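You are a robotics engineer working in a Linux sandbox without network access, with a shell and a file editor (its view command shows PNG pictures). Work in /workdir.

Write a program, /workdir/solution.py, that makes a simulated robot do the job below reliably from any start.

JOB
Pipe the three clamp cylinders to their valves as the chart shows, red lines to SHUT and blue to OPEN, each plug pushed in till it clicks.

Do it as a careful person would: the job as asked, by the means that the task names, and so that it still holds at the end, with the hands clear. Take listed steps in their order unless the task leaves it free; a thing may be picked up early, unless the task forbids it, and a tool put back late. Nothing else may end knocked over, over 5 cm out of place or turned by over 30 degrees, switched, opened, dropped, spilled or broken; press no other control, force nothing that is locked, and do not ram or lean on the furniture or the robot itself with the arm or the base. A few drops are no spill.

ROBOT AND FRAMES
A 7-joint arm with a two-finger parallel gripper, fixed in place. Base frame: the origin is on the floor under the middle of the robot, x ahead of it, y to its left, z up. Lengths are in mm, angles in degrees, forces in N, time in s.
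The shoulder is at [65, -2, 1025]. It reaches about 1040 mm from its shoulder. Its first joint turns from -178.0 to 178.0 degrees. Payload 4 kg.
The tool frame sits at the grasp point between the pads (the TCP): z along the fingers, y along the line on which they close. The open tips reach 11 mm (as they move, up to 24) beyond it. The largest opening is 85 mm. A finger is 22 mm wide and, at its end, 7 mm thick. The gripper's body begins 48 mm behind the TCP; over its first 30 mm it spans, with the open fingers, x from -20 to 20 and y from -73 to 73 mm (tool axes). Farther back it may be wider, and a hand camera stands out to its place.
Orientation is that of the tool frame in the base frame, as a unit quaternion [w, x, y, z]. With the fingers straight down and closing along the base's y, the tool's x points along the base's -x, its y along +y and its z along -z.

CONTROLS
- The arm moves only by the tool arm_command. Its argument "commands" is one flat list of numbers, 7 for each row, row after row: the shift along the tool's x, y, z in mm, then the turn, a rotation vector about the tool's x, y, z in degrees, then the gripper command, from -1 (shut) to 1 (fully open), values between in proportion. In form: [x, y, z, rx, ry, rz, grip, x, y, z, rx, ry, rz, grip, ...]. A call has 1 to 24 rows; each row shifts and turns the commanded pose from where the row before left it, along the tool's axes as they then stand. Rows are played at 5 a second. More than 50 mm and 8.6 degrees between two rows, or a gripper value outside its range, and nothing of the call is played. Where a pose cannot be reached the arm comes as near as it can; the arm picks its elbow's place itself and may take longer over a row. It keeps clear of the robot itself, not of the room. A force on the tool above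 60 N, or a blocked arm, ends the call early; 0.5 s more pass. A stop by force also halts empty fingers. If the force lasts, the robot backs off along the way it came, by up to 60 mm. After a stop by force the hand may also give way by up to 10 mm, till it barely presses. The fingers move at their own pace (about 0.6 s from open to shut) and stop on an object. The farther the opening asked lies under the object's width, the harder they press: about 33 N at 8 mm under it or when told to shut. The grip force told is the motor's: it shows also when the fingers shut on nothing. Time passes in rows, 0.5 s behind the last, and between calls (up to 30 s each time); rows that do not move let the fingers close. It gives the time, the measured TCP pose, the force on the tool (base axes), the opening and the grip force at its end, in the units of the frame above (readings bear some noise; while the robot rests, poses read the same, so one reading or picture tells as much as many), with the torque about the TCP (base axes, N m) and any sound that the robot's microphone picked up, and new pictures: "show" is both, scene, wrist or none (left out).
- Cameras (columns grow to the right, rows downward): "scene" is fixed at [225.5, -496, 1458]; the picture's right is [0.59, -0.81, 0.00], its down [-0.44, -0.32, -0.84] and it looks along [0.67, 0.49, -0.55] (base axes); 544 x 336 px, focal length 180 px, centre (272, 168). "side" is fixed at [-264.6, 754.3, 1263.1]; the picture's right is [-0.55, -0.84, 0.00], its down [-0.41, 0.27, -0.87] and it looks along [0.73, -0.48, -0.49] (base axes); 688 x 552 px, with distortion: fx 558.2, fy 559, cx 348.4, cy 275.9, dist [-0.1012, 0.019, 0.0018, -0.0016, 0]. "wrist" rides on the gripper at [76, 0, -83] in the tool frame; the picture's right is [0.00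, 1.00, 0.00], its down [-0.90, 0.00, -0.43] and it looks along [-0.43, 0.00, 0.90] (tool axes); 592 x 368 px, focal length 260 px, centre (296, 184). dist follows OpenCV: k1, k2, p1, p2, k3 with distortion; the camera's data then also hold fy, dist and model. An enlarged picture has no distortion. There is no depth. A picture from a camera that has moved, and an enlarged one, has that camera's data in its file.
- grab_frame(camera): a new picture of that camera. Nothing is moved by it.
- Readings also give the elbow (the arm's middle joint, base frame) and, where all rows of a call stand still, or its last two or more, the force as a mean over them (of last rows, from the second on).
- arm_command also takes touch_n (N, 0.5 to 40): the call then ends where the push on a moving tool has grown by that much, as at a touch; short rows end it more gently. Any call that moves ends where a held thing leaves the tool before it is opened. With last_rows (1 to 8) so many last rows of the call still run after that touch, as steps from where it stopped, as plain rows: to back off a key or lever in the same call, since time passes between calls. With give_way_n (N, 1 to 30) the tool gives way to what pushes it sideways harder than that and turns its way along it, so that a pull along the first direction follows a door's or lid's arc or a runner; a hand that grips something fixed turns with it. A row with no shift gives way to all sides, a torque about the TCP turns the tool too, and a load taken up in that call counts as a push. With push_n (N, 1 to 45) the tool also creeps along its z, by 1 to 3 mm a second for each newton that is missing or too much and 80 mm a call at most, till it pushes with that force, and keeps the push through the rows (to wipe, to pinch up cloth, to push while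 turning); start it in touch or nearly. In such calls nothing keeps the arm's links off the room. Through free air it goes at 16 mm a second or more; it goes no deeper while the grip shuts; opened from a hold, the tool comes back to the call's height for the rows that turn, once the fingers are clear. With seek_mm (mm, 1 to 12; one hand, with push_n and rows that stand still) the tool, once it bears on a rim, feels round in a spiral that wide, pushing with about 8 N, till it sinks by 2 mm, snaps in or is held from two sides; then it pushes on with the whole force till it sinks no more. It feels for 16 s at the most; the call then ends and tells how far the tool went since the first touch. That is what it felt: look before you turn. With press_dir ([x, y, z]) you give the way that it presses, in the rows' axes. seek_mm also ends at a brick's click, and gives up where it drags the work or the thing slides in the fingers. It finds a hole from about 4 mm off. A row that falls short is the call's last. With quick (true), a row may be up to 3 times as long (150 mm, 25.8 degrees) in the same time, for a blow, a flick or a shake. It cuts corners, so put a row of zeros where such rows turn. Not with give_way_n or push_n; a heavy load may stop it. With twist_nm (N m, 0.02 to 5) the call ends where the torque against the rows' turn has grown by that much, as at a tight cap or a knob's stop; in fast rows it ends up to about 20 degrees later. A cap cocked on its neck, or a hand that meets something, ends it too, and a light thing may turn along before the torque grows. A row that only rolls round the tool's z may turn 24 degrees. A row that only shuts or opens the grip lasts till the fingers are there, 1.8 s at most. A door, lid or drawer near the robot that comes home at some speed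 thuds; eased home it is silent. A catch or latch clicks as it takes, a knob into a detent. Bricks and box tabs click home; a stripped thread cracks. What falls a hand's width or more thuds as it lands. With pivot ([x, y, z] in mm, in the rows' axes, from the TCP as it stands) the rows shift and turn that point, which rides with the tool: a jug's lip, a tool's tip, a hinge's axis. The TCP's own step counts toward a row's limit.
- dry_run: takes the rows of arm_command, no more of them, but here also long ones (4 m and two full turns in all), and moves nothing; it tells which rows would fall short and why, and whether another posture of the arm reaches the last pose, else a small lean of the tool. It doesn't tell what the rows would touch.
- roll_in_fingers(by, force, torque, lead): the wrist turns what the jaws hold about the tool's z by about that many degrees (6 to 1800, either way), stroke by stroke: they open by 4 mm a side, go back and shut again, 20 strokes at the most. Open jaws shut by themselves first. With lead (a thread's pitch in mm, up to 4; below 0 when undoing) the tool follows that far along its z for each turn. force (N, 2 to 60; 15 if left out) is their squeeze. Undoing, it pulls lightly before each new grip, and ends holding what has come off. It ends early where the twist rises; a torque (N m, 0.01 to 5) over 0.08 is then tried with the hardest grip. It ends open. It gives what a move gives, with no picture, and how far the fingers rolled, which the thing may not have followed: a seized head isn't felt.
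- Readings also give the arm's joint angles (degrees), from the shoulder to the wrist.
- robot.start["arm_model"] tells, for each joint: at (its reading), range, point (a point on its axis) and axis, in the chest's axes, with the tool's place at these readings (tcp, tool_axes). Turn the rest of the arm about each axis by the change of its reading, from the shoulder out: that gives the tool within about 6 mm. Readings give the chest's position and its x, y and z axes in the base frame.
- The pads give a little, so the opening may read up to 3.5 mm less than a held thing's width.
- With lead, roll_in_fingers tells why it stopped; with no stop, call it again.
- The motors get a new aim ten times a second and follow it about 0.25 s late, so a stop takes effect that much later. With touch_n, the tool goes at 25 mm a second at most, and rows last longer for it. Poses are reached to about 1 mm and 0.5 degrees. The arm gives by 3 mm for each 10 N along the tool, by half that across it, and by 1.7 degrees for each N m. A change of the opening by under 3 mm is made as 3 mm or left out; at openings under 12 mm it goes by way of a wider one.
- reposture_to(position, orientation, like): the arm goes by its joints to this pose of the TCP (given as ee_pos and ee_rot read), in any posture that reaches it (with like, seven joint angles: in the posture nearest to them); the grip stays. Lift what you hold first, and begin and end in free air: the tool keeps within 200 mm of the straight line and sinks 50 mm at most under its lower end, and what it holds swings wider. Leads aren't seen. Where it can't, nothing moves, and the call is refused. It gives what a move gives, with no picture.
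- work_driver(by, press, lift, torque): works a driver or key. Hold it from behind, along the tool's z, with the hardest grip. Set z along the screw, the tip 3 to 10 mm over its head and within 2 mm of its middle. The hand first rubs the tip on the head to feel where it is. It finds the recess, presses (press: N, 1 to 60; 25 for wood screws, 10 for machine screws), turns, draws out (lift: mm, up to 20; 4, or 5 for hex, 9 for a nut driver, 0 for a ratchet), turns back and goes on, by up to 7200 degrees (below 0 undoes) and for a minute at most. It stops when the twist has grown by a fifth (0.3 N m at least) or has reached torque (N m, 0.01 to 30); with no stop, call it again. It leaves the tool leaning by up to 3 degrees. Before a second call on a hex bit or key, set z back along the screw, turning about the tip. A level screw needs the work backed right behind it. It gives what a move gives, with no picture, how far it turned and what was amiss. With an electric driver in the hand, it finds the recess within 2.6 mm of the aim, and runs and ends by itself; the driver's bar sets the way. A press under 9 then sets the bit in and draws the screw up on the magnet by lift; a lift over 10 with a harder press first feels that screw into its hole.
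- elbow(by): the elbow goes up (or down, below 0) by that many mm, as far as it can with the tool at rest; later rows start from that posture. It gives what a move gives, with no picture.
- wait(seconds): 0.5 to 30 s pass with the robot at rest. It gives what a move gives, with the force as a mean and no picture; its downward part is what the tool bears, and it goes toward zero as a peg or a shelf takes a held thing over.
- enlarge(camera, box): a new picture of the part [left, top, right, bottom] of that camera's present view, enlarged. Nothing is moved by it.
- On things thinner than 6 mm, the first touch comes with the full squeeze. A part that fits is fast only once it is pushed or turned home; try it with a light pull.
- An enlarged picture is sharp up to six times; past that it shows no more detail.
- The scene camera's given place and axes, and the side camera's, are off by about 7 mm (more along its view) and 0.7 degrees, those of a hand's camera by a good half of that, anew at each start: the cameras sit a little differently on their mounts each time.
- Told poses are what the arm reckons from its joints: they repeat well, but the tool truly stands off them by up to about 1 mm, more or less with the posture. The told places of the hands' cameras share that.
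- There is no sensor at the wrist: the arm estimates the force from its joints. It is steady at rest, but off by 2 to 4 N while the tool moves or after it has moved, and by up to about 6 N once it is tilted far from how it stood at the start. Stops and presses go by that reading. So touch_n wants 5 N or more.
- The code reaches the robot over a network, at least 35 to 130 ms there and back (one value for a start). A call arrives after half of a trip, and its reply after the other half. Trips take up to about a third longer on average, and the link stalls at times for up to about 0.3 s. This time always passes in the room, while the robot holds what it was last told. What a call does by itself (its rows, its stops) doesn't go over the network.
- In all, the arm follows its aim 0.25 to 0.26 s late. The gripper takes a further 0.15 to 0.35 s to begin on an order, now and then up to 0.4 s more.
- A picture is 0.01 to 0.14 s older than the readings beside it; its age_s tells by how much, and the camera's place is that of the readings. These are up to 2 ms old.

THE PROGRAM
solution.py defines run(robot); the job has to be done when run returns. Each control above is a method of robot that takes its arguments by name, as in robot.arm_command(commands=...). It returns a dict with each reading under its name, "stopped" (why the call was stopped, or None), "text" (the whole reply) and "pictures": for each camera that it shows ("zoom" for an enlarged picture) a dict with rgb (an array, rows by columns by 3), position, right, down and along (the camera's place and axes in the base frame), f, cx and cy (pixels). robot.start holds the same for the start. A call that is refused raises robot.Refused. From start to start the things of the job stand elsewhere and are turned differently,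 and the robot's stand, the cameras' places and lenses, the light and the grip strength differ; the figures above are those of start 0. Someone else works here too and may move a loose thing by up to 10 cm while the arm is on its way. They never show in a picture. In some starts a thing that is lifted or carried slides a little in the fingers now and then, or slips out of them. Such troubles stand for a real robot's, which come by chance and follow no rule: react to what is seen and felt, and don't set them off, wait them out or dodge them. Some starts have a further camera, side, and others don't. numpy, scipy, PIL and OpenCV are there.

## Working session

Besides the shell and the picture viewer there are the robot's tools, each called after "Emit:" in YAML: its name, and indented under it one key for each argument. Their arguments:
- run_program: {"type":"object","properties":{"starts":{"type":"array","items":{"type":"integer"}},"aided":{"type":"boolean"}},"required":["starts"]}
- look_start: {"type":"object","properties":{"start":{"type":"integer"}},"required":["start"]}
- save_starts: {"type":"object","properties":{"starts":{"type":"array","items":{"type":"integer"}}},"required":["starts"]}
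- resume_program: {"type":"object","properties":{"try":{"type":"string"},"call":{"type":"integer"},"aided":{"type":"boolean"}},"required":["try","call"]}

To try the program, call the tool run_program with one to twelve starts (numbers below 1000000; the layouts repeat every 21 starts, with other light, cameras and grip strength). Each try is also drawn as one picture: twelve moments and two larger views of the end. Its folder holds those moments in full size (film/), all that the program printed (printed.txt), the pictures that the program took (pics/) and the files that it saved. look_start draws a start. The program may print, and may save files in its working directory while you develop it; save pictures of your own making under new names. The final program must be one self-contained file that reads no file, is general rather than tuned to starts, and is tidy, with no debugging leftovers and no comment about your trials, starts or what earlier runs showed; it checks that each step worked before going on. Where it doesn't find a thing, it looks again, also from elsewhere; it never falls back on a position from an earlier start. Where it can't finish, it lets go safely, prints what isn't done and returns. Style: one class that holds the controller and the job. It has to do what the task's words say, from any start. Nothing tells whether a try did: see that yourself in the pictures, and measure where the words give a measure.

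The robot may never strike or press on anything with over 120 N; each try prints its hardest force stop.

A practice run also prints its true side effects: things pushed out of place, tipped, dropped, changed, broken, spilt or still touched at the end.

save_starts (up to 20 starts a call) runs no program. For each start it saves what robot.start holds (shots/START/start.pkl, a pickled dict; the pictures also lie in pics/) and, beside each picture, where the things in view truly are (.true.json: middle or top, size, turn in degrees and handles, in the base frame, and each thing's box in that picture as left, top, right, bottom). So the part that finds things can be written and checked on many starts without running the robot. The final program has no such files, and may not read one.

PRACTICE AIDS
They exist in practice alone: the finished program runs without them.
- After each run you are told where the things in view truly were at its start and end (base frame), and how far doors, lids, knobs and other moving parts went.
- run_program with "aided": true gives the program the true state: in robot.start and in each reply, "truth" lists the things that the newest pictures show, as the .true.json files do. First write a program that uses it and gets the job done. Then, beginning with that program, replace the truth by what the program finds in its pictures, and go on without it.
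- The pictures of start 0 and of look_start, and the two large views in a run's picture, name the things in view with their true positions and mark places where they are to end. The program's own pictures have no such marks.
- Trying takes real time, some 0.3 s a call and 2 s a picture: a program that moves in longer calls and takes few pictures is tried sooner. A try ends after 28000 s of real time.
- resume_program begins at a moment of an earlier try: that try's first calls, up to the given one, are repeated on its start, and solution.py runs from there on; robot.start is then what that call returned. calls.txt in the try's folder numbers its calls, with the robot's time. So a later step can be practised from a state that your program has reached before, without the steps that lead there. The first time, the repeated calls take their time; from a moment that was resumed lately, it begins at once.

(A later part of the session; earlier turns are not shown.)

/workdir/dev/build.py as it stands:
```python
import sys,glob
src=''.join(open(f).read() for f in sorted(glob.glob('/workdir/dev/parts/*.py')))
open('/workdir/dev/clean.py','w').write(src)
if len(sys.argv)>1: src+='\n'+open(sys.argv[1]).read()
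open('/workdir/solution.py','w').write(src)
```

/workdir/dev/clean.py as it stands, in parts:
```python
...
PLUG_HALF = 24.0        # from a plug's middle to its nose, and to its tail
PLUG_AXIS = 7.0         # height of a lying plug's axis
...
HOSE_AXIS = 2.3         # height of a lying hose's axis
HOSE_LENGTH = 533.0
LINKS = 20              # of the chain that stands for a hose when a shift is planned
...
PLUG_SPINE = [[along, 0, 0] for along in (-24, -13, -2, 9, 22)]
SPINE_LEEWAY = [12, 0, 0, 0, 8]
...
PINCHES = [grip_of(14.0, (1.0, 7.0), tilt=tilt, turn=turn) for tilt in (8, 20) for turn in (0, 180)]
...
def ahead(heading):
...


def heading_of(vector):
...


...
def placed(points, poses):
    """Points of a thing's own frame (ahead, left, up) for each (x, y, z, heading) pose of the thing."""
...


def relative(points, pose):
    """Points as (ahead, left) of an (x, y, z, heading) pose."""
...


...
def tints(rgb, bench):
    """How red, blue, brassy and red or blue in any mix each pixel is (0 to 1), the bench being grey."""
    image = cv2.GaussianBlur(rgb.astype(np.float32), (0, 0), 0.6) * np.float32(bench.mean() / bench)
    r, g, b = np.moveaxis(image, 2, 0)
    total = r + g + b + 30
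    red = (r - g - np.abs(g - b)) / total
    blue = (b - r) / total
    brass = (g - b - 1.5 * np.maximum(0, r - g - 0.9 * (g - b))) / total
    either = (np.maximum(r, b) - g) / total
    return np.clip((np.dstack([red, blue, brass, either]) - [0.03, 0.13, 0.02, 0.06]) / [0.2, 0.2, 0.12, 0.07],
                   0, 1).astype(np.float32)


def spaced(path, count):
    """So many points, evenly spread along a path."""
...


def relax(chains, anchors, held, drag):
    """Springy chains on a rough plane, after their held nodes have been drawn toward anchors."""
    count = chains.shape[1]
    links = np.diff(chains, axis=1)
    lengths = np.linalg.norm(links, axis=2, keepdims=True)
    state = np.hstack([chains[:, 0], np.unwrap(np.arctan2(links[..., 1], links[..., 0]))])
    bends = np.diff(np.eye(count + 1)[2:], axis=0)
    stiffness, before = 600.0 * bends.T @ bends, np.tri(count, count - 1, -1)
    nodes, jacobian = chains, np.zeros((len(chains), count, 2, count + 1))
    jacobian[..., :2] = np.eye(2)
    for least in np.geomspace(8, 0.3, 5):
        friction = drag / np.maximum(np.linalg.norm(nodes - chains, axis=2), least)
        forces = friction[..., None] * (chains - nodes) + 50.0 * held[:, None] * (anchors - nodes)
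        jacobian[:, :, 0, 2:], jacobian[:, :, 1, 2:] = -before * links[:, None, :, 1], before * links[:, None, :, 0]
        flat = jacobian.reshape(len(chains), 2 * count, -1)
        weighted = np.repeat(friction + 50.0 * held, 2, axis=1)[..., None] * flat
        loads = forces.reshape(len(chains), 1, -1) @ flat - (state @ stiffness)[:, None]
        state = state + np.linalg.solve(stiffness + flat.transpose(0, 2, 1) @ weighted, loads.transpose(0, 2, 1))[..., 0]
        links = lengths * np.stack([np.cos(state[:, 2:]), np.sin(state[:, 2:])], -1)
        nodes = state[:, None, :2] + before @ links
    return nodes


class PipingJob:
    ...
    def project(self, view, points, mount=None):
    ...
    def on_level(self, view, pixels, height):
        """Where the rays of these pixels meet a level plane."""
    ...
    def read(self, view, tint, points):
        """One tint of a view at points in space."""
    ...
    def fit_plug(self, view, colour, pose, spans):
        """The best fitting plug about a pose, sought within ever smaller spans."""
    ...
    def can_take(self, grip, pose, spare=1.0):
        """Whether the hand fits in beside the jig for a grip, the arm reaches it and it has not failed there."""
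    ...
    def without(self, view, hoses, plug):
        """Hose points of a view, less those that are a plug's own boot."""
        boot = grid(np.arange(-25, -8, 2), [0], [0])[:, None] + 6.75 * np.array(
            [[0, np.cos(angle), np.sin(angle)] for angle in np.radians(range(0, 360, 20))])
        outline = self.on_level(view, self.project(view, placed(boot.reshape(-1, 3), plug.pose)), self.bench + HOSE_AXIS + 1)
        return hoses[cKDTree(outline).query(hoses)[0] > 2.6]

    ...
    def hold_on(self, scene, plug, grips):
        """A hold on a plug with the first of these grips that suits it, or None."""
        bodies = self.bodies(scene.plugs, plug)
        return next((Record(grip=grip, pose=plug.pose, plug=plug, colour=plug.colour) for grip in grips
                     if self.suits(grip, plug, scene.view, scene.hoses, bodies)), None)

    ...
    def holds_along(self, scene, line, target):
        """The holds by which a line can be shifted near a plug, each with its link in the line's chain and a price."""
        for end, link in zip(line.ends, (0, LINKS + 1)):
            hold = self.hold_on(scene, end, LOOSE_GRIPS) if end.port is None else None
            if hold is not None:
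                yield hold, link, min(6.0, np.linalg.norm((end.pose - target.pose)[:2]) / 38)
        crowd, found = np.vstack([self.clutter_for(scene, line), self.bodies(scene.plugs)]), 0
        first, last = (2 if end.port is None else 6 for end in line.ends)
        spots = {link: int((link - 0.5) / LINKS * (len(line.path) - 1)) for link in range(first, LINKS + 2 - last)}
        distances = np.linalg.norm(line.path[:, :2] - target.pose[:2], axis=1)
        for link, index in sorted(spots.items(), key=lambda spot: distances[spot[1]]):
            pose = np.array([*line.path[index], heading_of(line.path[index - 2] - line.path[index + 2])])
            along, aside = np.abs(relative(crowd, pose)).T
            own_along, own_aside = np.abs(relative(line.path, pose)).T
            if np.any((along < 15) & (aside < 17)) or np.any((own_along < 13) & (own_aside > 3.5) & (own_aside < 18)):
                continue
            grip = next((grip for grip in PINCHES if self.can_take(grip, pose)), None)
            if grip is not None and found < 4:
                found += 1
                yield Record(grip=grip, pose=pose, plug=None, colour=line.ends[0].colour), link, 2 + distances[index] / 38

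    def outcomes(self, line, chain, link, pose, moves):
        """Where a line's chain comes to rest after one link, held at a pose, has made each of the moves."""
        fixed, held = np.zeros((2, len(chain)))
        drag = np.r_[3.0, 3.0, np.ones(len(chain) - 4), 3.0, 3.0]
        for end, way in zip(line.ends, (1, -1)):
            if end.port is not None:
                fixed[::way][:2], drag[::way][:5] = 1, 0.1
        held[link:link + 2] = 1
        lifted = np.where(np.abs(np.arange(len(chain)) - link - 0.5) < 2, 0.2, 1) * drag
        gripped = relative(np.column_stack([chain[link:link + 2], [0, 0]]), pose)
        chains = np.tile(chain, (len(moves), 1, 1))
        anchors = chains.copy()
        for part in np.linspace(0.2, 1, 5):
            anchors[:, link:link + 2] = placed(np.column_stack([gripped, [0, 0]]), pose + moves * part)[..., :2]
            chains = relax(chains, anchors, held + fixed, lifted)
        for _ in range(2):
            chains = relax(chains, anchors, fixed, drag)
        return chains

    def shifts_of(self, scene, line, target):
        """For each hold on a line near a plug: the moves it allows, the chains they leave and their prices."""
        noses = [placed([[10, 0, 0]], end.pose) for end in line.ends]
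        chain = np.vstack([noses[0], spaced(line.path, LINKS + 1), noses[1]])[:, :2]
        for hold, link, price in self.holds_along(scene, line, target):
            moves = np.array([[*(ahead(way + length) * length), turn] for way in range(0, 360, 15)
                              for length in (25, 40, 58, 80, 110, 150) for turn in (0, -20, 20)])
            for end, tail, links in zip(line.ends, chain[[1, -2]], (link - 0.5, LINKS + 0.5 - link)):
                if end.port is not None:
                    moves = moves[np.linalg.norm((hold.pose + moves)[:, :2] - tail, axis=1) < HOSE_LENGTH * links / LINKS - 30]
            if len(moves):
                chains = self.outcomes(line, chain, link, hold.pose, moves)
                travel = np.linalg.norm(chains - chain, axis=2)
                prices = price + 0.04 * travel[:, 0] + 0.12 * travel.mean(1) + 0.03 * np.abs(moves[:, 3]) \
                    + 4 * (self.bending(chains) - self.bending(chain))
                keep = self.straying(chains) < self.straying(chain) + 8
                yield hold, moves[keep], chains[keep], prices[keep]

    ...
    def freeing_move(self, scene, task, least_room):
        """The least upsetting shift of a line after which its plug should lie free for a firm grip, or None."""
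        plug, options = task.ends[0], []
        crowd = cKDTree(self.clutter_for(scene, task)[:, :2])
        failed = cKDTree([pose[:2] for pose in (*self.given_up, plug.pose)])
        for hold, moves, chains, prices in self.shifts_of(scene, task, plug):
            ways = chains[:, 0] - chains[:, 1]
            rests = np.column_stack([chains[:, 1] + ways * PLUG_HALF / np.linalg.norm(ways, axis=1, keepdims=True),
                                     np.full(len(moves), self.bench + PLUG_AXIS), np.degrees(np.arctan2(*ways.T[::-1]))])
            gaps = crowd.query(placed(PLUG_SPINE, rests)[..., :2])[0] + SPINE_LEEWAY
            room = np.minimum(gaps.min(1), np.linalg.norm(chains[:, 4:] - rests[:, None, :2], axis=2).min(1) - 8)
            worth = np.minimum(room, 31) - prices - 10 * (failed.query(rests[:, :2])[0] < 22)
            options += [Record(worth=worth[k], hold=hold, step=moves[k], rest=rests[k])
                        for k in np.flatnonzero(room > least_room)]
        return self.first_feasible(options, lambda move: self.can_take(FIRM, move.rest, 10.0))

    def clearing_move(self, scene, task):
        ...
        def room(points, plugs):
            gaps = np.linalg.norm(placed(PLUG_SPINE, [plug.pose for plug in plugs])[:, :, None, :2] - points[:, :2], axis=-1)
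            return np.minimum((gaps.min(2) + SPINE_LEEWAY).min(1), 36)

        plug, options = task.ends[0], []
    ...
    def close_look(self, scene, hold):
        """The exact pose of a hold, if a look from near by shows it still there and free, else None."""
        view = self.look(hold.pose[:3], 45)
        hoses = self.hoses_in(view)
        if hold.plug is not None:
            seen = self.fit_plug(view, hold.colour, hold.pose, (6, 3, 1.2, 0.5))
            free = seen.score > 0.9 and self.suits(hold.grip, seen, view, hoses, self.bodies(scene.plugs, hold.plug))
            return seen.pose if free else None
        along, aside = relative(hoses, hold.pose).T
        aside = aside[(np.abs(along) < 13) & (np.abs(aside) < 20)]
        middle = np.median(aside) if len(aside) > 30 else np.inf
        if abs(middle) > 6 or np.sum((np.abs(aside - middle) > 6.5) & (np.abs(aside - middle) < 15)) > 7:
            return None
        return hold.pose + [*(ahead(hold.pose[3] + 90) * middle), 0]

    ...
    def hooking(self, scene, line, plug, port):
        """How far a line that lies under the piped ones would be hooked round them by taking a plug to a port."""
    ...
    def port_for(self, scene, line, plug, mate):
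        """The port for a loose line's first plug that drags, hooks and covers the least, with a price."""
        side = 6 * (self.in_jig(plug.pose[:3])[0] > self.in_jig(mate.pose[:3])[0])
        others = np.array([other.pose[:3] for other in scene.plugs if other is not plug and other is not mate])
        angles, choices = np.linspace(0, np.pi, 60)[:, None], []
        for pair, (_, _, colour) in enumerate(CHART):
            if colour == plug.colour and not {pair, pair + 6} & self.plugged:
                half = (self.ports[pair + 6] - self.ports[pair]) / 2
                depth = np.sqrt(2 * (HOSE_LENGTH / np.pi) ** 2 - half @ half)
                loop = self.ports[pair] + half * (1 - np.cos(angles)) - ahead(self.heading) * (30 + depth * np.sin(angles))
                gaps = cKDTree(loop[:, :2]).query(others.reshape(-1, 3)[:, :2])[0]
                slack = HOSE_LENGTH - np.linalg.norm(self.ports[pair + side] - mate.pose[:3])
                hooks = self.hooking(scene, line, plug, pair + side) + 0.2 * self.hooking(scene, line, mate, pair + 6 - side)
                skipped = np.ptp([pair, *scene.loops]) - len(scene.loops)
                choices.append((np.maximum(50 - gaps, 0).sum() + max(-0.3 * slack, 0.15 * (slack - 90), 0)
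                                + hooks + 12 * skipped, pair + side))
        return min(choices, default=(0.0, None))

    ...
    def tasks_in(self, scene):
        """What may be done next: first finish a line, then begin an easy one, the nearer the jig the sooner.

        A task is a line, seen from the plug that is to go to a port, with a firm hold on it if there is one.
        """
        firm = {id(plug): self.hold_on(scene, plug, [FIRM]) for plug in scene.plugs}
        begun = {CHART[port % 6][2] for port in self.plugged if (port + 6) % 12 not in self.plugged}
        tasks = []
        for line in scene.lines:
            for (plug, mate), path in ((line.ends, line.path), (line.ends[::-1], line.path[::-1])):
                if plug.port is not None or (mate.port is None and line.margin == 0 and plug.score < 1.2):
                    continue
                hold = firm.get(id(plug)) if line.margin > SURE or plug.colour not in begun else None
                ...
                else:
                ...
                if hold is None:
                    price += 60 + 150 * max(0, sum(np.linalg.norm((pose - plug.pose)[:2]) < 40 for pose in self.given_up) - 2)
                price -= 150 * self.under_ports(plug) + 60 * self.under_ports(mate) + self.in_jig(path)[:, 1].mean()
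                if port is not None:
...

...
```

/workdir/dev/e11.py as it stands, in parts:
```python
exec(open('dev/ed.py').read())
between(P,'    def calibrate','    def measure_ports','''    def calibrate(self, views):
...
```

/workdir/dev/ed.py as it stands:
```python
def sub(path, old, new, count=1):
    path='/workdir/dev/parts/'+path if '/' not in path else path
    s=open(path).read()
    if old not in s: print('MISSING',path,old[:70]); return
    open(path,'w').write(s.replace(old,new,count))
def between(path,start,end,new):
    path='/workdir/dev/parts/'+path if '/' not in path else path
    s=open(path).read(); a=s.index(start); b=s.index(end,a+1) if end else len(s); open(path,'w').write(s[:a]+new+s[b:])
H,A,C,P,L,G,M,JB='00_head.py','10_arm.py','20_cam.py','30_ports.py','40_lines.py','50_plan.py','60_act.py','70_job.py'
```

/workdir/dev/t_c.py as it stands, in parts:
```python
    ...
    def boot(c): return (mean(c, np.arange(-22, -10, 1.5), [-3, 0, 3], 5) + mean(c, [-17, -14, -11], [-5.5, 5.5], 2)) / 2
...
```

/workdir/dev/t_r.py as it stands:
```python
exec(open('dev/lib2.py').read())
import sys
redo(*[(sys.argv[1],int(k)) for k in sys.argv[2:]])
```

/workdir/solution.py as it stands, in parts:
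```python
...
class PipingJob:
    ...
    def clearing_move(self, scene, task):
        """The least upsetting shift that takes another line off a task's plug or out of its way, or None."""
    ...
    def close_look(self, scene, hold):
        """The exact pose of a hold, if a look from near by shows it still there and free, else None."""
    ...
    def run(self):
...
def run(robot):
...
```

```bash
cd /workdir; cat > dev/ev.sh <<'E'
# ev.sh run... : failures with the action they belong to
for d in "$@"; do echo == $d; grep -E "^ sv|> (shift_line|plug_in)|close_look.*None|lower False|enter False|carry False|left the|clearing_move.* move|w (0.0|[1-8]\.[0-9]|19\.[0-9]|2[01]\.[0-9]) .*NEVER" runs/$d/log.txt | sed -E 's/ +/ /g; s/\[ /[/g; s/emptied \[\]//; s/; the comm.*//' | awk '/^ sv/{sv=$2;next} /^ >/{last="sv" sv $0; next} {if(last!="")printf "\n%s",substr(last,1,105); last=""; printf " |%s",substr($0,1,($0~/left the/)?45:20)}'; echo; done
E
bash dev/ev.sh 026_start26 026_start30 026_start33 026_start36; grep -B8 -A6 "left the" runs/026_start26/log.txt | cut -c1-140; python3 dev/build.py; awk 'length>120{print FILENAME":"FNR": "length}' dev/parts/*.py; python3 -m pyflakes solution.py 2>&1 | head
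```

```text
== 026_start26

sv3 > plug_in task R[-135 -60 88]s1.52->0 p129 (#65) | < clearing_move tas
sv6 > shift_line B[451 -69 -91]s1.58 move g(t0 l0 u0 o23 b0)@[451 -69 -91] to [478 -120 -91] rest [480 -1 | #131 1 [452.5 -65.7 39.1] F [1. -0. 0.] w 0.
== 026_start30

sv2 > shift_line B[29 -54 96]s1.59 move g(t0 l0 u0 o20 b-13)@[29 -54 96] to [-80 -63 96] rest [-82 -63 96 | < close_look g(t0 l
sv3 > shift_line B[28 -54 97]s1.60 move g(t0 l0 u180 o20 b-13)@[28 -54 97] to [-81 -63 97] rest [-83 -63  | < close_look g(t0 l
sv5 > plug_in task R[-123 -106 88]s1.49->2 p-961 (#81) | #89 24 18.0 [-110.5 -105. 57.6] F [-0. 2. 1. | < carry False
sv14 > plug_in task R[463 -154 -81]s1.60->6 p-911 (#264) | #272 24 18.0 [452.7 -154.3 52.9] F [0. 3. 1. | < carry False
== 026_start33

sv12 > shift_line B[32 -160 88]s1.59 move g(t0 l14 u0 o20 b-0)@[32 -160 88] to [52 -144 88] rest [49 -144 | < lower False
sv13 > shift_line B[32 -160 88]s1.49 move g(t0 l14 u180 o20 b0)@[32 -160 88] to [51 -144 88] rest [49 -14 | < lower False
== 026_start36

sv4 > shift_line B[487 -65 -104]s1.72 move g(t0 l0 u0 o23 b0)@[487 -65 -104] to [511 -74 -84] rest [513 - | < close_look g(t0 l
  > take  g(t0 l0 u0 o23 b0)@[451 -69 -91] (#125)
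   #126 18  [418.9 -67.5 101.7] F [1. 1. 0.] w 22.7 t 235 J 12 -10 72 -54  
   < close_look  g(t0 l0 u0 o23 b0)@[451 -69 -91] [451 -67 -92]
   > lower g(t0 l0 u0 o23 b0) [451 -67 -92] (#127)
    #128 4  [451.2 -68.   51.8] F [0. 0. 2.] w 22.7 t 237 J 12 -11 69 -52  
    #129 2  [450.8 -67.3  47.9] F [1. 1. 2.] w 22.7 t 238 J 12 -11 68 -52  
    #130 8 7 [451.  -67.2  28. ] F [ 1. -0.  3.] w 22.7 t 240 J 12 -12 66 -52  
   < lower True
   #131 1  [452.5 -65.7  39.1] F [ 1. -0.  0.] w 0.0 t 242 J 12 -11 67 -52 row 1: the held thing left the tool; the commanded pose is now th
   #132 1  [452.6 -65.6  38. ] F [1. 0. 1.] w 22.7 t 243 J 12 -11 66 -52  
   #133 4  [452.7 -65.5  83.5] F [-0. -0.  1.] w 22.7 t 245 J 12 -11 72 -52  
 #134 5  [452.7 -65.3 169.8] F [ 1. -1.  2.] w 22.7 t 246 J 12 -10 84 -53  
 > survey 0 (#134)
  #135 16  [ 244.5 -196.4  352.9] F [ 1. -0. -1.] w 85.1 t 250 J -9 -5 68 26  
 < survey 
dev/parts/10_arm.py:25: 121
dev/parts/50_plan.py:55: 125
dev/parts/50_plan.py:115: 122
dev/parts/50_plan.py:145: 127
dev/parts/50_plan.py:167: 121
dev/parts/50_plan.py:178: 125
dev/parts/70_job.py:23: 123
dev/parts/70_job.py:26: 125
dev/parts/70_job.py:58: 126
python3.13: No module named pyflakes
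```

```bash
cd /workdir; cat > dev/e12.py <<'E'
exec(open('dev/ed.py').read())
sub(A,'''        state = state + np.linalg.solve(stiffness + flat.transpose(0, 2, 1) @ weighted, loads.transpose(0, 2, 1))[..., 0]
''','''        state = state + np.linalg.solve(stiffness + flat.swapaxes(1, 2) @ weighted, loads.swapaxes(1, 2))[..., 0]
''')
sub(G,'''        outline = self.on_level(view, self.project(view, placed(boot.reshape(-1, 3), plug.pose)), self.bench + HOSE_AXIS + 1)
''','''        pixels = self.project(view, placed(boot.reshape(-1, 3), plug.pose))
        outline = self.on_level(view, pixels, self.bench + HOSE_AXIS + 1)
''')
between(G,"        first, last = (2 if end.port","    def outcomes",'''        first, last = (2 if end.port is None else 6 for end in line.ends)
        path = spaced(line.path, 6 * LINKS + 1)
        distances = np.linalg.norm(path[:, :2] - target.pose[:2], axis=1)
        for link in sorted(range(first, LINKS + 2 - last), key=lambda link: distances[6 * link - 3]):
            index = 6 * link - 3
            pose = np.array([*path[index], heading_of(path[index - 2] - path[index + 2])])
            along, aside = np.abs(relative(crowd, pose)).T
            own_along, own_aside = np.abs(relative(path, pose)).T
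            if np.any((along < 15) & (aside < 17)) or np.any((own_along < 13) & (own_aside > 3.5) & (own_aside < 18)):
                continue
            grip = next((grip for grip in PINCHES if self.can_take(grip, pose)), None)
            if grip is not None:
                yield Record(grip=grip, pose=pose, plug=None, colour=line.ends[0].colour), link, 2 + distances[index] / 38
                found += 1
                if found == 4:
                    return

''')
sub(G,'''            grip = next((grip for grip in PINCHES if self.can_take(grip, pose)), None)
            if grip is not None:
                yield Record(grip=grip, pose=pose, plug=None, colour=line.ends[0].colour), link, 2 + distances[index] / 38
''','''            grip = next((grip for grip in PINCHES if self.can_take(grip, pose)), None)
            if grip is not None:
                yield Record(grip=grip, pose=pose, plug=None), link, 2 + distances[index] / 38
''')
sub(G,'Record(grip=grip, pose=plug.pose, plug=plug, colour=plug.colour)','Record(grip=grip, pose=plug.pose, plug=plug)')
sub(M,'self.fit_plug(view, hold.colour,','self.fit_plug(view, hold.plug.colour,')
sub(G,'''                    moves = moves[np.linalg.norm((hold.pose + moves)[:, :2] - tail, axis=1) < HOSE_LENGTH * links / LINKS - 30]
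''','''                    spans = np.linalg.norm((hold.pose + moves)[:, :2] - tail, axis=1)
                    moves = moves[spans < HOSE_LENGTH * links / LINKS - 30]
''')
sub(G,'''            rests = np.column_stack([chains[:, 1] + ways * PLUG_HALF / np.linalg.norm(ways, axis=1, keepdims=True),
                                     np.full(len(moves), self.bench + PLUG_AXIS), np.degrees(np.arctan2(*ways.T[::-1]))])
''','''            middles = chains[:, 1] + ways * PLUG_HALF / np.linalg.norm(ways, axis=1, keepdims=True)
            headings = np.degrees(np.arctan2(ways[:, 1], ways[:, 0]))
            rests = np.column_stack([middles, np.full(len(moves), self.bench + PLUG_AXIS), headings])
''')
sub(G,'''            gaps = np.linalg.norm(placed(PLUG_SPINE, [plug.pose for plug in plugs])[:, :, None, :2] - points[:, :2], axis=-1)
            return np.minimum((gaps.min(2) + SPINE_LEEWAY).min(1), 36)
''','''            spines = placed(PLUG_SPINE, [plug.pose for plug in plugs])
            gaps = np.linalg.norm(spines[:, :, None, :2] - points[:, :2], axis=-1).min(2) + SPINE_LEEWAY
            return np.minimum(gaps.min(1), 36)
''')
sub(JB,'''                loop = self.ports[pair] + half * (1 - np.cos(angles)) - ahead(self.heading) * (30 + depth * np.sin(angles))
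''','''                loop = self.ports[pair] + half * (1 - np.cos(angles)) \\
                    - ahead(self.heading) * (30 + depth * np.sin(angles))
''')
sub(JB,'''                hooks = self.hooking(scene, line, plug, pair + side) + 0.2 * self.hooking(scene, line, mate, pair + 6 - side)
''','''                hooks = self.hooking(scene, line, plug, pair + side) \\
                    + 0.2 * self.hooking(scene, line, mate, pair + 6 - side)
''')
sub(JB,'''                    price += 60 + 150 * max(0, sum(np.linalg.norm((pose - plug.pose)[:2]) < 40 for pose in self.given_up) - 2)
''','''                    shifts = sum(np.linalg.norm((pose - plug.pose)[:2]) < 40 for pose in self.given_up)
                    price += 60 + 150 * max(0, shifts - 2)
''')
sub(H,'''    return np.clip((np.dstack([red, blue, brass, either]) - [0.03, 0.13, 0.02, 0.06]) / [0.2, 0.2, 0.12, 0.07],
                   0, 1).astype(np.float32)''','''    floors, spans = np.float32([[0.03, 0.13, 0.02, 0.06], [0.2, 0.2, 0.12, 0.07]])
    return np.clip((np.dstack([red, blue, brass, either]) - floors) / spans, 0, 1)''')
E
python3 dev/e12.py; awk 'length>120{print FILENAME":"FNR": "length}' dev/parts/*.py; python3 dev/t_r.py 023_start8 17 19 27;  python3 dev/t_r.py 026_start26 1 4; python3 dev/build.py dev/h_full.py; python3 -c "import solution"
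```

```text
023_start8 17 5 [] m17 ['MOVE [ 440 -140  -80] by plug l0 u0 b17 to [ 453 -196  -80] rest [ 455 -196  -84] w29'] 1.6 0.5 [46, 17, 17]
023_start8 19 5 [] m9 ['MOVE [ 534 -134  -88] by plug l0 u0 b-13 to [ 532 -192  -88] rest [ 535 -193  -95] w28'] 1.6 0.2 [46, 9, 21]
023_start8 27 1 [] m164 ['MOVE [ 539 -138  -85] by plug l0 u0 b-13 to [ 536 -178  -85] rest [ 539 -179  -91] w30'] 1.2 0.2 [164]
026_start26 1 12 [] m44 ['MOVE [-18 -45  86] by hose[176 -53  83] l0 u0 b0 to [ 72 -90  83] rest [-111  -23   79] w7'] 2.1 1.0 [48, 47, 47, 44, 45, 45]
026_start26 4 11 [] m37 ['CLEAR [ 433 -117 -106] by other[448 -95 -98] l0 u0 b-13 to [451 -70 -98] rest [ 433 -117 -106] w36'] 2.1 1.6 [46, 47, 42, 43, 37, 42]
```

Emit:
run_program:
  starts: [23,24,25,27,28,29,31,32,34,35,37,38]
  aided: true

```text
start 23: the program ran to its end; ended at 730 s after 385 calls; force stops 0; side effects: none; picture: runs/027_start23/film.png
truly, at the start (base frame, mm): red air line middle [387.0, 109.0, 743.0]; red air plug middle [206.0, 328.0, 747.0], turned 38.0 degrees; red air plug middle [565.0, -107.0, 747.0], turned 52.0 degrees; red air line middle [474.0, 92.0, 744.0]; red air plug middle [274.0, 288.0, 747.0], turned 48.0 degrees; red air plug middle [685.0, -90.0, 747.0], turned 34.0 degrees; red air line middle [541.0, 150.0, 743.0]; red air plug middle [337.0, 349.0, 747.0], turned 46.0 degrees; red air plug middle [744.0, -50.0, 747.0], turned 46.0 degrees; blue air line middle [444.0, 54.0, 744.0]; blue air plug middle [232.0, 242.0, 747.0], turned 47.0 degrees; blue air plug middle [648.0, -143.0, 747.0], turned 43.0 degrees; blue air line middle [546.0, 35.0, 743.0]; blue air plug middle [365.0, 249.0, 747.0], turned 44.0 degrees; blue air plug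 middle [727.0, -179.0, 747.0], turned 42.0 degrees; blue air line middle [667.0, 106.0, 743.0]
truly, at the end (base frame, mm): red air line middle [580.0, 30.0, 758.0]; red air plug middle [538.0, 242.0, 780.0], turned -44.0 degrees; red air plug middle [784.0, -4.0, 780.0], turned 135.0 degrees; red air line middle [469.0, 140.0, 756.0]; red air plug middle [436.0, 344.0, 780.0], turned -45.0 degrees; red air plug middle [643.0, 138.0, 780.0], turned 135.0 degrees; red air line middle [525.0, 90.0, 755.0]; red air plug middle [487.0, 293.0, 780.0], turned -45.0 degrees; red air plug middle [713.0, 67.0, 780.0], turned 135.0 degrees; blue air line middle [595.0, 14.0, 759.0]; blue air plug middle [564.0, 217.0, 780.0], turned -45.0 degrees; blue air plug middle [810.0, -29.0, 780.0], turned 135.0 degrees; blue air line middle [496.0, 114.0, 755.0]; blue air plug middle [462.0, 319.0, 780.0], turned -44.0 degrees; blue air plug middle [668.0, 112.0, 780.0], turned 135.0 degrees; blue air line middle [528.0, 82.0, 758.0]
l21/0u ? f P8 f P2 p f P9 l0/20 f P3 f P1 f P7 f P0 f P6 f P4 f P10 f P11 f P5

start 24: the program ran to its end; ended at 755 s after 404 calls; force stops 0; side effects: none; picture: runs/027_start24/film.png
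truly, at the start (base frame, mm): red air line middle [415.0, 181.0, 743.0]; red air plug middle [216.0, 385.0, 747.0], turned 44.0 degrees; red air plug middle [613.0, -23.0, 747.0], turned 44.0 degrees; red air line middle [399.0, 314.0, 743.0]; red air plug middle [195.0, 513.0, 747.0], turned 46.0 degrees; red air plug middle [604.0, 115.0, 747.0], turned 46.0 degrees; red air line middle [503.0, 338.0, 743.0]; red air plug middle [305.0, 543.0, 747.0], turned 44.0 degrees; red air plug middle [700.0, 133.0, 747.0], turned 44.0 degrees; blue air line middle [488.0, 182.0, 743.0]; blue air plug middle [284.0, 381.0, 747.0], turned 46.0 degrees; blue air plug middle [692.0, -16.0, 747.0], turned 46.0 degrees; blue air line middle [570.0, 208.0, 743.0]; blue air plug middle [361.0, 402.0, 747.0], turned 47.0 degrees; blue air plug middle [780.0, 15.0, 747.0], turned 47.0 degrees; blue air line middle [628.0, 276.0, 743.0]
truly, at the end (base frame, mm): red air line middle [494.0, 258.0, 756.0]; red air plug middle [452.0, 470.0, 780.0], turned -45.0 degrees; red air plug middle [678.0, 244.0, 780.0], turned -81.0 degrees; red air line middle [531.0, 222.0, 760.0]; red air plug middle [503.0, 419.0, 780.0], turned -45.0 degrees; red air plug middle [749.0, 173.0, 780.0], turned 135.0 degrees; red air line middle [433.0, 331.0, 756.0]; red air plug middle [401.0, 521.0, 780.0], turned -45.0 degrees; red air plug middle [607.0, 315.0, 780.0], turned 135.0 degrees; blue air line middle [574.0, 182.0, 755.0]; blue air plug middle [528.0, 394.0, 780.0], turned -45.0 degrees; blue air plug middle [774.0, 148.0, 780.0], turned 136.0 degrees; blue air line middle [487.0, 282.0, 754.0]; blue air plug middle [427.0, 495.0, 780.0], turned -43.0 degrees; blue air plug middle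 [633.0, 288.0, 780.0], turned 138.0 degrees; blue air line middle [538.0, 240.0, 754.0]
l14/0 f P0 f P6 f P3 l21/0 f P9 f P1 f P7 f P2 f P8 f P11 l f P5 ? f P4 p f P10

start 25: the program ran to its end; ended at 714 s after 388 calls; force stops 0; side effects: none; picture: runs/027_start25/film.png
truly, at the start (base frame, mm): red air line middle [445.0, 153.0, 743.0]; red air plug middle [246.0, 357.0, 747.0], turned 44.0 degrees; red air plug middle [643.0, -52.0, 747.0], turned 44.0 degrees; red air line middle [439.0, 316.0, 743.0]; red air plug middle [255.0, 533.0, 747.0], turned 40.0 degrees; red air plug middle [623.0, 99.0, 747.0], turned 39.0 degrees; red air line middle [561.0, 251.0, 743.0]; red air plug middle [359.0, 451.0, 747.0], turned 45.0 degrees; red air plug middle [764.0, 50.0, 747.0], turned 45.0 degrees; blue air line middle [519.0, 114.0, 743.0]; blue air plug middle [331.0, 328.0, 747.0], turned 41.0 degrees; blue air plug middle [708.0, -99.0, 747.0], turned 41.0 degrees; blue air line middle [467.0, 240.0, 743.0]; blue air plug middle [242.0, 415.0, 747.0], turned 52.0 degrees; blue air plug middle [692.0, 65.0, 747.0], turned 52.0 degrees; blue air line middle [623.0, 269.0, 743.0]
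truly, at the end (base frame, mm): red air line middle [574.0, 175.0, 760.0]; red air plug middle [538.0, 384.0, 780.0], turned -45.0 degrees; red air plug middle [784.0, 138.0, 780.0], turned 135.0 degrees; red air line middle [459.0, 290.0, 757.0]; red air plug middle [436.0, 486.0, 780.0], turned -45.0 degrees; red air plug middle [643.0, 279.0, 780.0], turned 135.0 degrees; red air line middle [515.0, 229.0, 757.0]; red air plug middle [487.0, 435.0, 780.0], turned 73.0 degrees; red air plug middle [713.0, 209.0, 780.0], turned 135.0 degrees; blue air line middle [601.0, 149.0, 757.0]; blue air plug middle [564.0, 358.0, 780.0], turned -45.0 degrees; blue air plug middle [810.0, 112.0, 780.0], turned 135.0 degrees; blue air line middle [525.0, 224.0, 756.0]; blue air plug middle [513.0, 409.0, 780.0], turned -43.0 degrees; blue air plug middle [739.0, 183.0, 780.0], turned 135.0 degrees; blue air line middle [484.0, 259.0, 755.0]
l14/0! l21/0 l14/0 f P2 f P8 f P1 f P7 f P0 l f P6 f P9 f P3 f P11 f P5 f P4 f P10

start 27: the program ran to its end; ended at 869 s after 465 calls; force stops 0; side effects: none; picture: runs/027_start27/film.png
truly, at the start (base frame, mm): red air line middle [393.0, 175.0, 743.0]; red air plug middle [197.0, 382.0, 747.0], turned 43.0 degrees; red air plug middle [589.0, -32.0, 747.0], turned 43.0 degrees; red air line middle [420.0, 292.0, 743.0]; red air plug middle [250.0, 514.0, 747.0], turned 36.0 degrees; red air plug middle [581.0, 62.0, 747.0], turned 40.0 degrees; red air line middle [514.0, 288.0, 744.0]; red air plug middle [301.0, 476.0, 747.0], turned 49.0 degrees; red air plug middle [727.0, 102.0, 747.0], turned 42.0 degrees; blue air line middle [498.0, 116.0, 743.0]; blue air plug middle [297.0, 318.0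, 747.0], turned 45.0 degrees; blue air plug middle [699.0, -85.0, 747.0], turned 45.0 degrees; blue air line middle [553.0, 177.0, 744.0]; blue air plug middle [338.0, 355.0, 747.0], turned 54.0 degrees; blue air plug middle [752.0, -22.0, 747.0], turned 47.0 degrees; blue air line middle [572.0, 252.0, 743.0]
truly, at the end (base frame, mm): red air line middle [539.0, 141.0, 759.0]; red air plug middle [503.0, 349.0, 780.0], turned -44.0 degrees; red air plug middle [749.0, 103.0, 780.0], turned 135.0 degrees; red air line middle [426.0, 249.0, 757.0]; red air plug middle [401.0, 450.0, 780.0], turned -45.0 degrees; red air plug middle [607.0, 244.0, 780.0], turned 135.0 degrees; red air line middle [469.0, 208.0, 756.0]; red air plug middle [452.0, 399.0, 780.0], turned 106.0 degrees; red air plug middle [678.0, 173.0, 780.0], turned 135.0 degrees; blue air line middle [566.0, 113.0, 758.0]; blue air plug middle [528.0, 323.0, 780.0], turned -45.0 degrees; blue air plug middle [774.0, 77.0, 780.0], turned 135.0 degrees; blue air line middle [453.0, 223.0, 757.0]; blue air plug middle [426.0, 425.0, 780.0], turned -45.0 degrees; blue air plug middle [633.0, 218.0, 780.0], turned 136.0 degrees; blue air line middle [490.0, 193.0, 756.0]
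l21/0 ? ? l ? ? f P1 f P7 ? ? f P0 l f P6 l14/20 l21/0 f P8 f P2 f P9 l21/0 f P3 f P4 f P10 f P11 f <slip> l f P5

start 28: the program ran to its end; ended at 793 s after 437 calls; force stops 0; side effects: none; picture: runs/027_start28/film.png
truly, at the start (base frame, mm): red air line middle [432.0, 187.0, 743.0]; red air plug middle [232.0, 390.0, 747.0], turned 45.0 degrees; red air plug middle [632.0, -16.0, 747.0], turned 45.0 degrees; red air line middle [474.0, 266.0, 743.0]; red air plug middle [285.0, 479.0, 747.0], turned 42.0 degrees; red air plug middle [664.0, 54.0, 747.0], turned 42.0 degrees; red air line middle [528.0, 319.0, 744.0]; red air plug middle [337.0, 527.0, 747.0], turned 41.0 degrees; red air plug middle [711.0, 103.0, 747.0], turned 52.0 degrees; blue air line middle [536.0, 136.0, 743.0]; blue air plug middle [334.0, 336.0, 747.0], turned 45.0 degrees; blue air plug middle [739.0, -64.0, 747.0], turned 45.0 degrees; blue air line middle [653.0, 190.0, 743.0]; blue air plug middle [424.0, 354.0, 747.0], turned 47.0 degrees; blue air plug middle [884.0, 25.0, 747.0], turned 55.0 degrees; blue air line middle [630.0, 281.0, 743.0]
truly, at the end (base frame, mm): red air line middle [509.0, 231.0, 759.0]; red air plug middle [487.0, 435.0, 780.0], turned -45.0 degrees; red air plug middle [713.0, 209.0, 780.0], turned -49.0 degrees; red air line middle [567.0, 196.0, 755.0]; red air plug middle [538.0, 384.0, 780.0], turned -45.0 degrees; red air plug middle [784.0, 138.0, 780.0], turned 136.0 degrees; red air line middle [477.0, 284.0, 758.0]; red air plug middle [436.0, 486.0, 780.0], turned -45.0 degrees; red air plug middle [643.0, 279.0, 780.0], turned 136.0 degrees; blue air line middle [601.0, 149.0, 758.0]; blue air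 plug middle [564.0, 358.0, 780.0], turned -45.0 degrees; blue air plug middle [810.0, 112.0, 780.0], turned -47.0 degrees; blue air line middle [501.0, 252.0, 755.0]; blue air plug middle [462.0, 460.0, 780.0], turned -44.0 degrees; blue air plug middle [668.0, 254.0, 780.0], turned 135.0 degrees; blue air line middle [531.0, 229.0, 756.0]
l21/0! l21/0u ? f! ? f! ? f P0 f P6 ? l! ? lu p f P1 f P7 f P9 f P3 f P10 f P4 f P11 out11:1.4 f P5 f P2 f P8 out11:1.6

start 29: the program ran to its end; ended at 678 s after 361 calls; force stops 0; side effects: none; picture: runs/027_start29/film.png
truly, at the start (base frame, mm): red air line middle [363.0, 170.0, 743.0]; red air plug middle [168.0, 378.0, 747.0], turned 43.0 degrees; red air plug middle [558.0, -38.0, 747.0], turned 43.0 degrees; red air line middle [380.0, 292.0, 743.0]; red air plug middle [190.0, 504.0, 747.0], turned 42.0 degrees; red air plug middle [570.0, 80.0, 747.0], turned 42.0 degrees; red air line middle [472.0, 383.0, 743.0]; red air plug middle [287.0, 599.0, 747.0], turned 37.0 degrees; red air plug middle [661.0, 169.0, 747.0], turned 41.0 degrees; blue air line middle [463.0, 146.0, 743.0]; blue air plug middle [253.0, 339.0, 747.0], turned 47.0 degrees; blue air plug middle [673.0, -47.0, 747.0], turned 47.0 degrees; blue air line middle [554.0, 173.0, 743.0]; blue air plug middle [346.0, 368.0, 747.0], turned 47.0 degrees; blue air plug middle [762.0, -22.0, 747.0], turned 47.0 degrees; blue air line middle [513.0, 263.0, 743.0]
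truly, at the end (base frame, mm): red air line middle [379.0, 284.0, 758.0]; red air plug middle [366.0, 486.0, 780.0], turned -45.0 degrees; red air plug middle [572.0, 279.0, 780.0], turned 135.0 degrees; red air line middle [465.0, 220.0, 757.0]; red air plug middle [416.0, 435.0, 780.0], turned -45.0 degrees; red air plug middle [643.0, 209.0, 780.0], turned 135.0 degrees; red air line middle [498.0, 202.0, 757.0]; red air plug middle [467.0, 384.0, 780.0], turned -45.0 degrees; red air plug middle [713.0, 138.0, 780.0], turned 135.0 degrees; blue air line middle [400.0, 265.0, 757.0]; blue air plug middle [391.0, 460.0, 780.0], turned -45.0 degrees; blue air plug middle [597.0, 254.0, 780.0], turned 135.0 degrees; blue air line middle [530.0, 160.0, 755.0]; blue air plug middle [493.0, 359.0, 780.0], turned -45.0 degrees; blue air plug middle [739.0, 112.0, 780.0], turned 135.0 degrees; blue air line middle [486.0, 200.0, 756.0]
l21/0 f P9 f P3 f P8 f P2 f P10 l14/0 f P4 f P11 f P5 f P1 f P7 f P6 f P0

start 31: the program ran to its end; ended at 777 s after 417 calls; force stops 0; side effects: none; picture: runs/027_start31/film.png
truly, at the start (base frame, mm): red air line middle [405.0, 63.0, 743.0]; red air plug middle [201.0, 261.0, 747.0], turned 46.0 degrees; red air plug middle [610.0, -136.0, 747.0], turned 46.0 degrees; red air line middle [411.0, 192.0, 743.0]; red air plug middle [214.0, 398.0, 747.0], turned 44.0 degrees; red air plug middle [610.0, -13.0, 747.0], turned 44.0 degrees; red air line middle [443.0, 287.0, 743.0]; red air plug middle [271.0, 513.0, 747.0], turned 39.0 degrees; red air plug middle [612.0, 60.0, 747.0], turned 37.0 degrees; blue air line middle [479.0, 43.0, 743.0]; blue air plug middle [274.0, 241.0, 747.0],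 turned 46.0 degrees; blue air plug middle [685.0, -153.0, 747.0], turned 46.0 degrees; blue air line middle [436.0, 119.0, 743.0]; blue air plug middle [220.0, 304.0, 747.0], turned 50.0 degrees; blue air plug middle [653.0, -66.0, 747.0], turned 50.0 degrees; blue air line middle [491.0, 247.0, 744.0]
truly, at the end (base frame, mm): red air line middle [379.0, 214.0, 759.0]; red air plug middle [366.0, 415.0, 780.0], turned -45.0 degrees; red air plug middle [572.0, 209.0, 780.0], turned 135.0 degrees; red air line middle [496.0, 122.0, 756.0]; red air plug middle [467.0, 313.0, 780.0], turned -45.0 degrees; red air plug middle [713.0, 67.0, 780.0], turned 135.0 degrees; red air line middle [446.0, 162.0, 755.0]; red air plug middle [416.0, 364.0, 780.0], turned -45.0 degrees; red air plug middle [643.0, 138.0, 780.0], turned 135.0 degrees; blue air line middle [532.0, 78.0, 757.0]; blue air plug middle [493.0, 288.0, 780.0], turned -45.0 degrees; blue air plug middle [739.0, 42.0, 780.0], turned 135.0 degrees; blue air line middle [465.0, 139.0, 756.0]; blue air plug middle [442.0, 339.0, 780.0], turned -45.0 degrees; blue air plug middle [668.0, 112.0, 780.0], turned 135.0 degrees; blue air line middle [430.0, 181.0, 756.0]
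l21/0 f P7 out7:1.6 f P1 f P8 l! lu f P2 f P9 f P3 f P10 out10:1.5 f P4 f <slip> f P5 f P11 f P6 l f P0

start 32: the program ran to its end; ended at 757 s after 415 calls; force stops 0; side effects: none; picture: runs/027_start32/film.png
truly, at the start (base frame, mm): red air line middle [421.0, 182.0, 743.0]; red air plug middle [220.0, 383.0, 747.0], turned 45.0 degrees; red air plug middle [623.0, -20.0, 747.0], turned 45.0 degrees; red air line middle [443.0, 271.0, 743.0]; red air plug middle [252.0, 483.0, 747.0], turned 42.0 degrees; red air plug middle [632.0, 58.0, 747.0], turned 40.0 degrees; red air line middle [517.0, 349.0, 743.0]; red air plug middle [336.0, 569.0, 747.0], turned 39.0 degrees; red air plug middle [697.0, 128.0, 747.0], turned 39.0 degrees; blue air line middle [526.0, 150.0, 743.0]; blue air plug middle [317.0, 344.0, 747.0], turned 46.0 degrees; blue air plug middle [736.0, -42.0, 747.0], turned 49.0 degrees; blue air line middle [487.0, 203.0, 743.0]; blue air plug middle [277.0, 397.0, 747.0], turned 48.0 degrees; blue air plug middle [694.0, 9.0, 747.0], turned 42.0 degrees; blue air line middle [672.0, 226.0, 743.0]
truly, at the end (base frame, mm): red air line middle [529.0, 221.0, 756.0]; red air plug middle [487.0, 435.0, 780.0], turned -45.0 degrees; red air plug middle [713.0, 209.0, 780.0], turned 135.0 degrees; red air line middle [566.0, 195.0, 756.0]; red air plug middle [538.0, 384.0, 780.0], turned -45.0 degrees; red air plug middle [784.0, 138.0, 780.0], turned 135.0 degrees; red air line middle [478.0, 281.0, 758.0]; red air plug middle [436.0, 486.0, 780.0], turned -44.0 degrees; red air plug middle [643.0, 279.0, 780.0], turned 135.0 degrees; blue air line middle [549.0, 200.0, 757.0]; blue air plug middle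 [513.0, 409.0, 780.0], turned -45.0 degrees; blue air plug middle [739.0, 183.0, 780.0], turned 135.0 degrees; blue air line middle [591.0, 163.0, 757.0]; blue air plug middle [564.0, 358.0, 780.0], turned -44.0 degrees; blue air plug middle [810.0, 112.0, 780.0], turned 136.0 degrees; blue air line middle [511.0, 251.0, 758.0]
f P0 f P6 l14/20 f P7 l f P1 f P2 f P8 f P9 l f P3 l f <slip> f P10 f P4 f P11 f P5

start 34: the program ran to its end; ended at 686 s after 383 calls; force stops 0; side effects: none; picture: runs/027_start34/film.png
truly, at the start (base frame, mm): red air line middle [434.0, 108.0, 743.0]; red air plug middle [241.0, 318.0, 747.0], turned 43.0 degrees; red air plug middle [626.0, -102.0, 747.0], turned 43.0 degrees; red air line middle [482.0, 179.0, 743.0]; red air plug middle [288.0, 388.0, 747.0], turned 43.0 degrees; red air plug middle [679.0, -27.0, 747.0], turned 43.0 degrees; red air line middle [511.0, 284.0, 743.0]; red air plug middle [341.0, 493.0, 747.0], turned 65.0 degrees; red air plug middle [677.0, 62.0, 747.0], turned 39.0 degrees; blue air line middle [552.0, 36.0, 743.0]; blue air plug middle [351.0, 238.0, 747.0], turned 45.0 degrees; blue air plug middle [754.0, -165.0, 747.0], turned 45.0 degrees; blue air line middle [545.0, 127.0, 743.0]; blue air plug middle [350.0, 334.0, 747.0], turned 44.0 degrees; blue air plug middle [740.0, -81.0, 747.0], turned 43.0 degrees; blue air line middle [578.0, 240.0, 744.0]
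truly, at the end (base frame, mm): red air line middle [449.0, 215.0, 758.0]; red air plug middle [436.0, 415.0, 780.0], turned -45.0 degrees; red air plug middle [643.0, 209.0, 780.0], turned 135.0 degrees; red air line middle [566.0, 116.0, 757.0]; red air plug middle [538.0, 313.0, 780.0], turned -45.0 degrees; red air plug middle [784.0, 67.0, 780.0], turned 135.0 degrees; red air line middle [505.0, 182.0, 755.0]; red air plug middle [487.0, 364.0, 780.0], turned -45.0 degrees; red air plug middle [713.0, 138.0, 780.0], turned -60.0 degrees; blue air line middle [601.0, 78.0, 757.0]; blue air plug middle [564.0, 288.0, 780.0], turned -45.0 degrees; blue air plug middle [810.0, 42.0, 780.0], turned 135.0 degrees; blue air line middle [538.0, 137.0, 757.0]; blue air plug middle [513.0, 339.0, 780.0], turned -45.0 degrees; blue air plug middle [739.0, 112.0, 780.0], turned 135.0 degrees; blue air line middle [494.0, 188.0, 757.0]
l14/0 f P2 l f P8 f P1 f P7 f P9 l f P3 f P10 f P4 f P11 f P5 f P6 f P0

start 35: the program ran to its end; ended at 751 s after 423 calls; force stops 0; side effects: none; picture: runs/027_start35/film.png
truly, at the start (base frame, mm): red air line middle [393.0, 145.0, 743.0]; red air plug middle [185.0, 340.0, 747.0], turned 47.0 degrees; red air plug middle [601.0, -49.0, 747.0], turned 47.0 degrees; red air line middle [469.0, 142.0, 743.0]; red air plug middle [260.0, 335.0, 747.0], turned 48.0 degrees; red air plug middle [678.0, -51.0, 747.0], turned 47.0 degrees; red air line middle [490.0, 251.0, 743.0]; red air plug middle [287.0, 449.0, 747.0], turned 45.0 degrees; red air plug middle [678.0, 44.0, 747.0], turned 29.0 degrees; blue air line middle [390.0, 227.0, 744.0]; blue air plug middle [194.0, 430.0, 747.0], turned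 43.0 degrees; blue air plug middle [583.0, 25.0, 747.0], turned 56.0 degrees; blue air line middle [539.0, 153.0, 744.0]; blue air plug middle [359.0, 355.0, 747.0], turned 17.0 degrees; blue air plug middle [762.0, -20.0, 747.0], turned 43.0 degrees; blue air line middle [530.0, 299.0, 743.0]
truly, at the end (base frame, mm): red air line middle [415.0, 250.0, 756.0]; red air plug middle [401.0, 450.0, 780.0], turned -45.0 degrees; red air plug middle [607.0, 244.0, 780.0], turned 135.0 degrees; red air line middle [539.0, 141.0, 757.0]; red air plug middle [503.0, 349.0, 780.0], turned -45.0 degrees; red air plug middle [749.0, 103.0, 780.0], turned 141.0 degrees; red air line middle [470.0, 201.0, 756.0]; red air plug middle [452.0, 399.0, 780.0], turned -45.0 degrees; red air plug middle [678.0, 173.0, 780.0], turned 135.0 degrees; blue air line middle [564.0, 116.0, 759.0]; blue air plug middle [528.0, 323.0, 780.0], turned -45.0 degrees; blue air plug middle [774.0, 77.0, 780.0], turned 135.0 degrees; blue air line middle [466.0, 218.0, 755.0]; blue air plug middle [426.0, 425.0, 780.0], turned -45.0 degrees; blue air plug middle [633.0, 218.0, 780.0], turned 135.0 degrees; blue air line middle [493.0, 180.0, 756.0]
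l21/0 f P9 l14/0 f P3 f P2 l f P8 f P1 f P7 f P6 f P0 f P10 l f P4 f P11 l f P5

start 37: the program ran to its end; ended at 690 s after 372 calls; force stops 0; side effects: none; picture: runs/027_start37/film.png
truly, at the start (base frame, mm): red air line middle [330.0, 153.0, 743.0]; red air plug middle [126.0, 352.0, 747.0], turned 46.0 degrees; red air plug middle [523.0, -56.0, 747.0], turned 39.0 degrees; red air line middle [328.0, 267.0, 743.0]; red air plug middle [135.0, 475.0, 747.0], turned 43.0 degrees; red air plug middle [527.0, 66.0, 747.0], turned 44.0 degrees; red air line middle [441.0, 284.0, 743.0]; red air plug middle [223.0, 469.0, 747.0], turned 50.0 degrees; red air plug middle [659.0, 101.0, 747.0], turned 50.0 degrees; blue air line middle [396.0, 114.0, 743.0]; blue air plug middle [200.0, 321.0, 747.0], turned 43.0 degrees; blue air plug middle [591.0, -94.0, 747.0], turned 37.0 degrees; blue air line middle [484.0, 156.0, 744.0]; blue air plug middle [332.0, 393.0, 747.0], turned 26.0 degrees; blue air plug middle [682.0, -45.0, 747.0], turned 46.0 degrees; blue air line middle [442.0, 220.0, 743.0]
truly, at the end (base frame, mm): red air line middle [469.0, 139.0, 759.0]; red air plug middle [432.0, 349.0, 780.0], turned -45.0 degrees; red air plug middle [678.0, 103.0, 780.0], turned 135.0 degrees; red air line middle [345.0, 252.0, 757.0]; red air plug middle [330.0, 450.0, 780.0], turned -45.0 degrees; red air plug middle [537.0, 244.0, 780.0], turned 135.0 degrees; red air line middle [401.0, 203.0, 756.0]; red air plug middle [381.0, 400.0, 780.0], turned -45.0 degrees; red air plug middle [607.0, 173.0, 780.0], turned 135.0 degrees; blue air line middle [493.0, 116.0, 758.0]; blue air plug middle [457.0, 323.0, 780.0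], turned -45.0 degrees; blue air plug middle [704.0, 77.0, 780.0], turned 136.0 degrees; blue air line middle [382.0, 222.0, 755.0]; blue air plug middle [356.0, 425.0, 780.0], turned -45.0 degrees; blue air plug middle [562.0, 218.0, 780.0], turned 135.0 degrees; blue air line middle [421.0, 183.0, 756.0]
l21/0 f P1 f P7 f P8 f P2 f P9 l f P3 f P0 f P6 f P4 f P10 f P5 f P11

start 38: the program ran to its end; ended at 792 s after 430 calls; force stops 0; side effects: none; picture: runs/027_start38/film.png
truly, at the start (base frame, mm): red air line middle [436.0, 84.0, 743.0]; red air plug middle [233.0, 285.0, 747.0], turned 45.0 degrees; red air plug middle [638.0, -116.0, 747.0], turned 45.0 degrees; red air line middle [460.0, 194.0, 743.0]; red air plug middle [262.0, 399.0, 747.0], turned 44.0 degrees; red air plug middle [659.0, -10.0, 747.0], turned 44.0 degrees; red air line middle [508.0, 251.0, 743.0]; red air plug middle [315.0, 461.0, 747.0], turned 43.0 degrees; red air plug middle [701.0, 41.0, 747.0], turned 43.0 degrees; blue air line middle [555.0, 57.0, 743.0]; blue air plug middle [339.0, 244.0, 747.0], turned 49.0 degrees; blue air plug middle [771.0, -129.0, 747.0], turned 49.0 degrees; blue air line middle [535.0, 148.0, 743.0]; blue air plug middle [335.0, 351.0, 747.0], turned 45.0 degrees; blue air plug middle [736.0, -54.0, 747.0], turned 45.0 degrees; blue air line middle [572.0, 266.0, 743.0]
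truly, at the end (base frame, mm): red air line middle [577.0, 103.0, 758.0]; red air plug middle [538.0, 313.0, 780.0], turned -45.0 degrees; red air plug middle [784.0, 67.0, 780.0], turned 135.0 degrees; red air line middle [476.0, 205.0, 757.0]; red air plug middle [436.0, 415.0, 780.0], turned -45.0 degrees; red air plug middle [643.0, 209.0, 780.0], turned 135.0 degrees; red air line middle [514.0, 160.0, 755.0]; red air plug middle [487.0, 364.0, 780.0], turned -45.0 degrees; red air plug middle [713.0, 138.0, 780.0], turned 135.0 degrees; blue air line middle [479.0, 190.0, 755.0]; blue air plug middle [462.0, 390.0, 780.0], turned -45.0 degrees; blue air plug middle [668.0, 183.0, 780.0], turned 135.0 degrees; blue air line middle [530.0, 142.0, 755.0]; blue air plug middle [513.0, 339.0, 780.0], turned -45.0 degrees; blue air plug middle [739.0, 112.0, 780.0], turned 135.0 degrees; blue air line middle [593.0, 106.0, 757.0]
l14/0 ? f P2 l f P8 ? f P9 l f P3 ? f P1 f P7 f P0 f P6 f P4 f P10 l f P11 p l f P5
```

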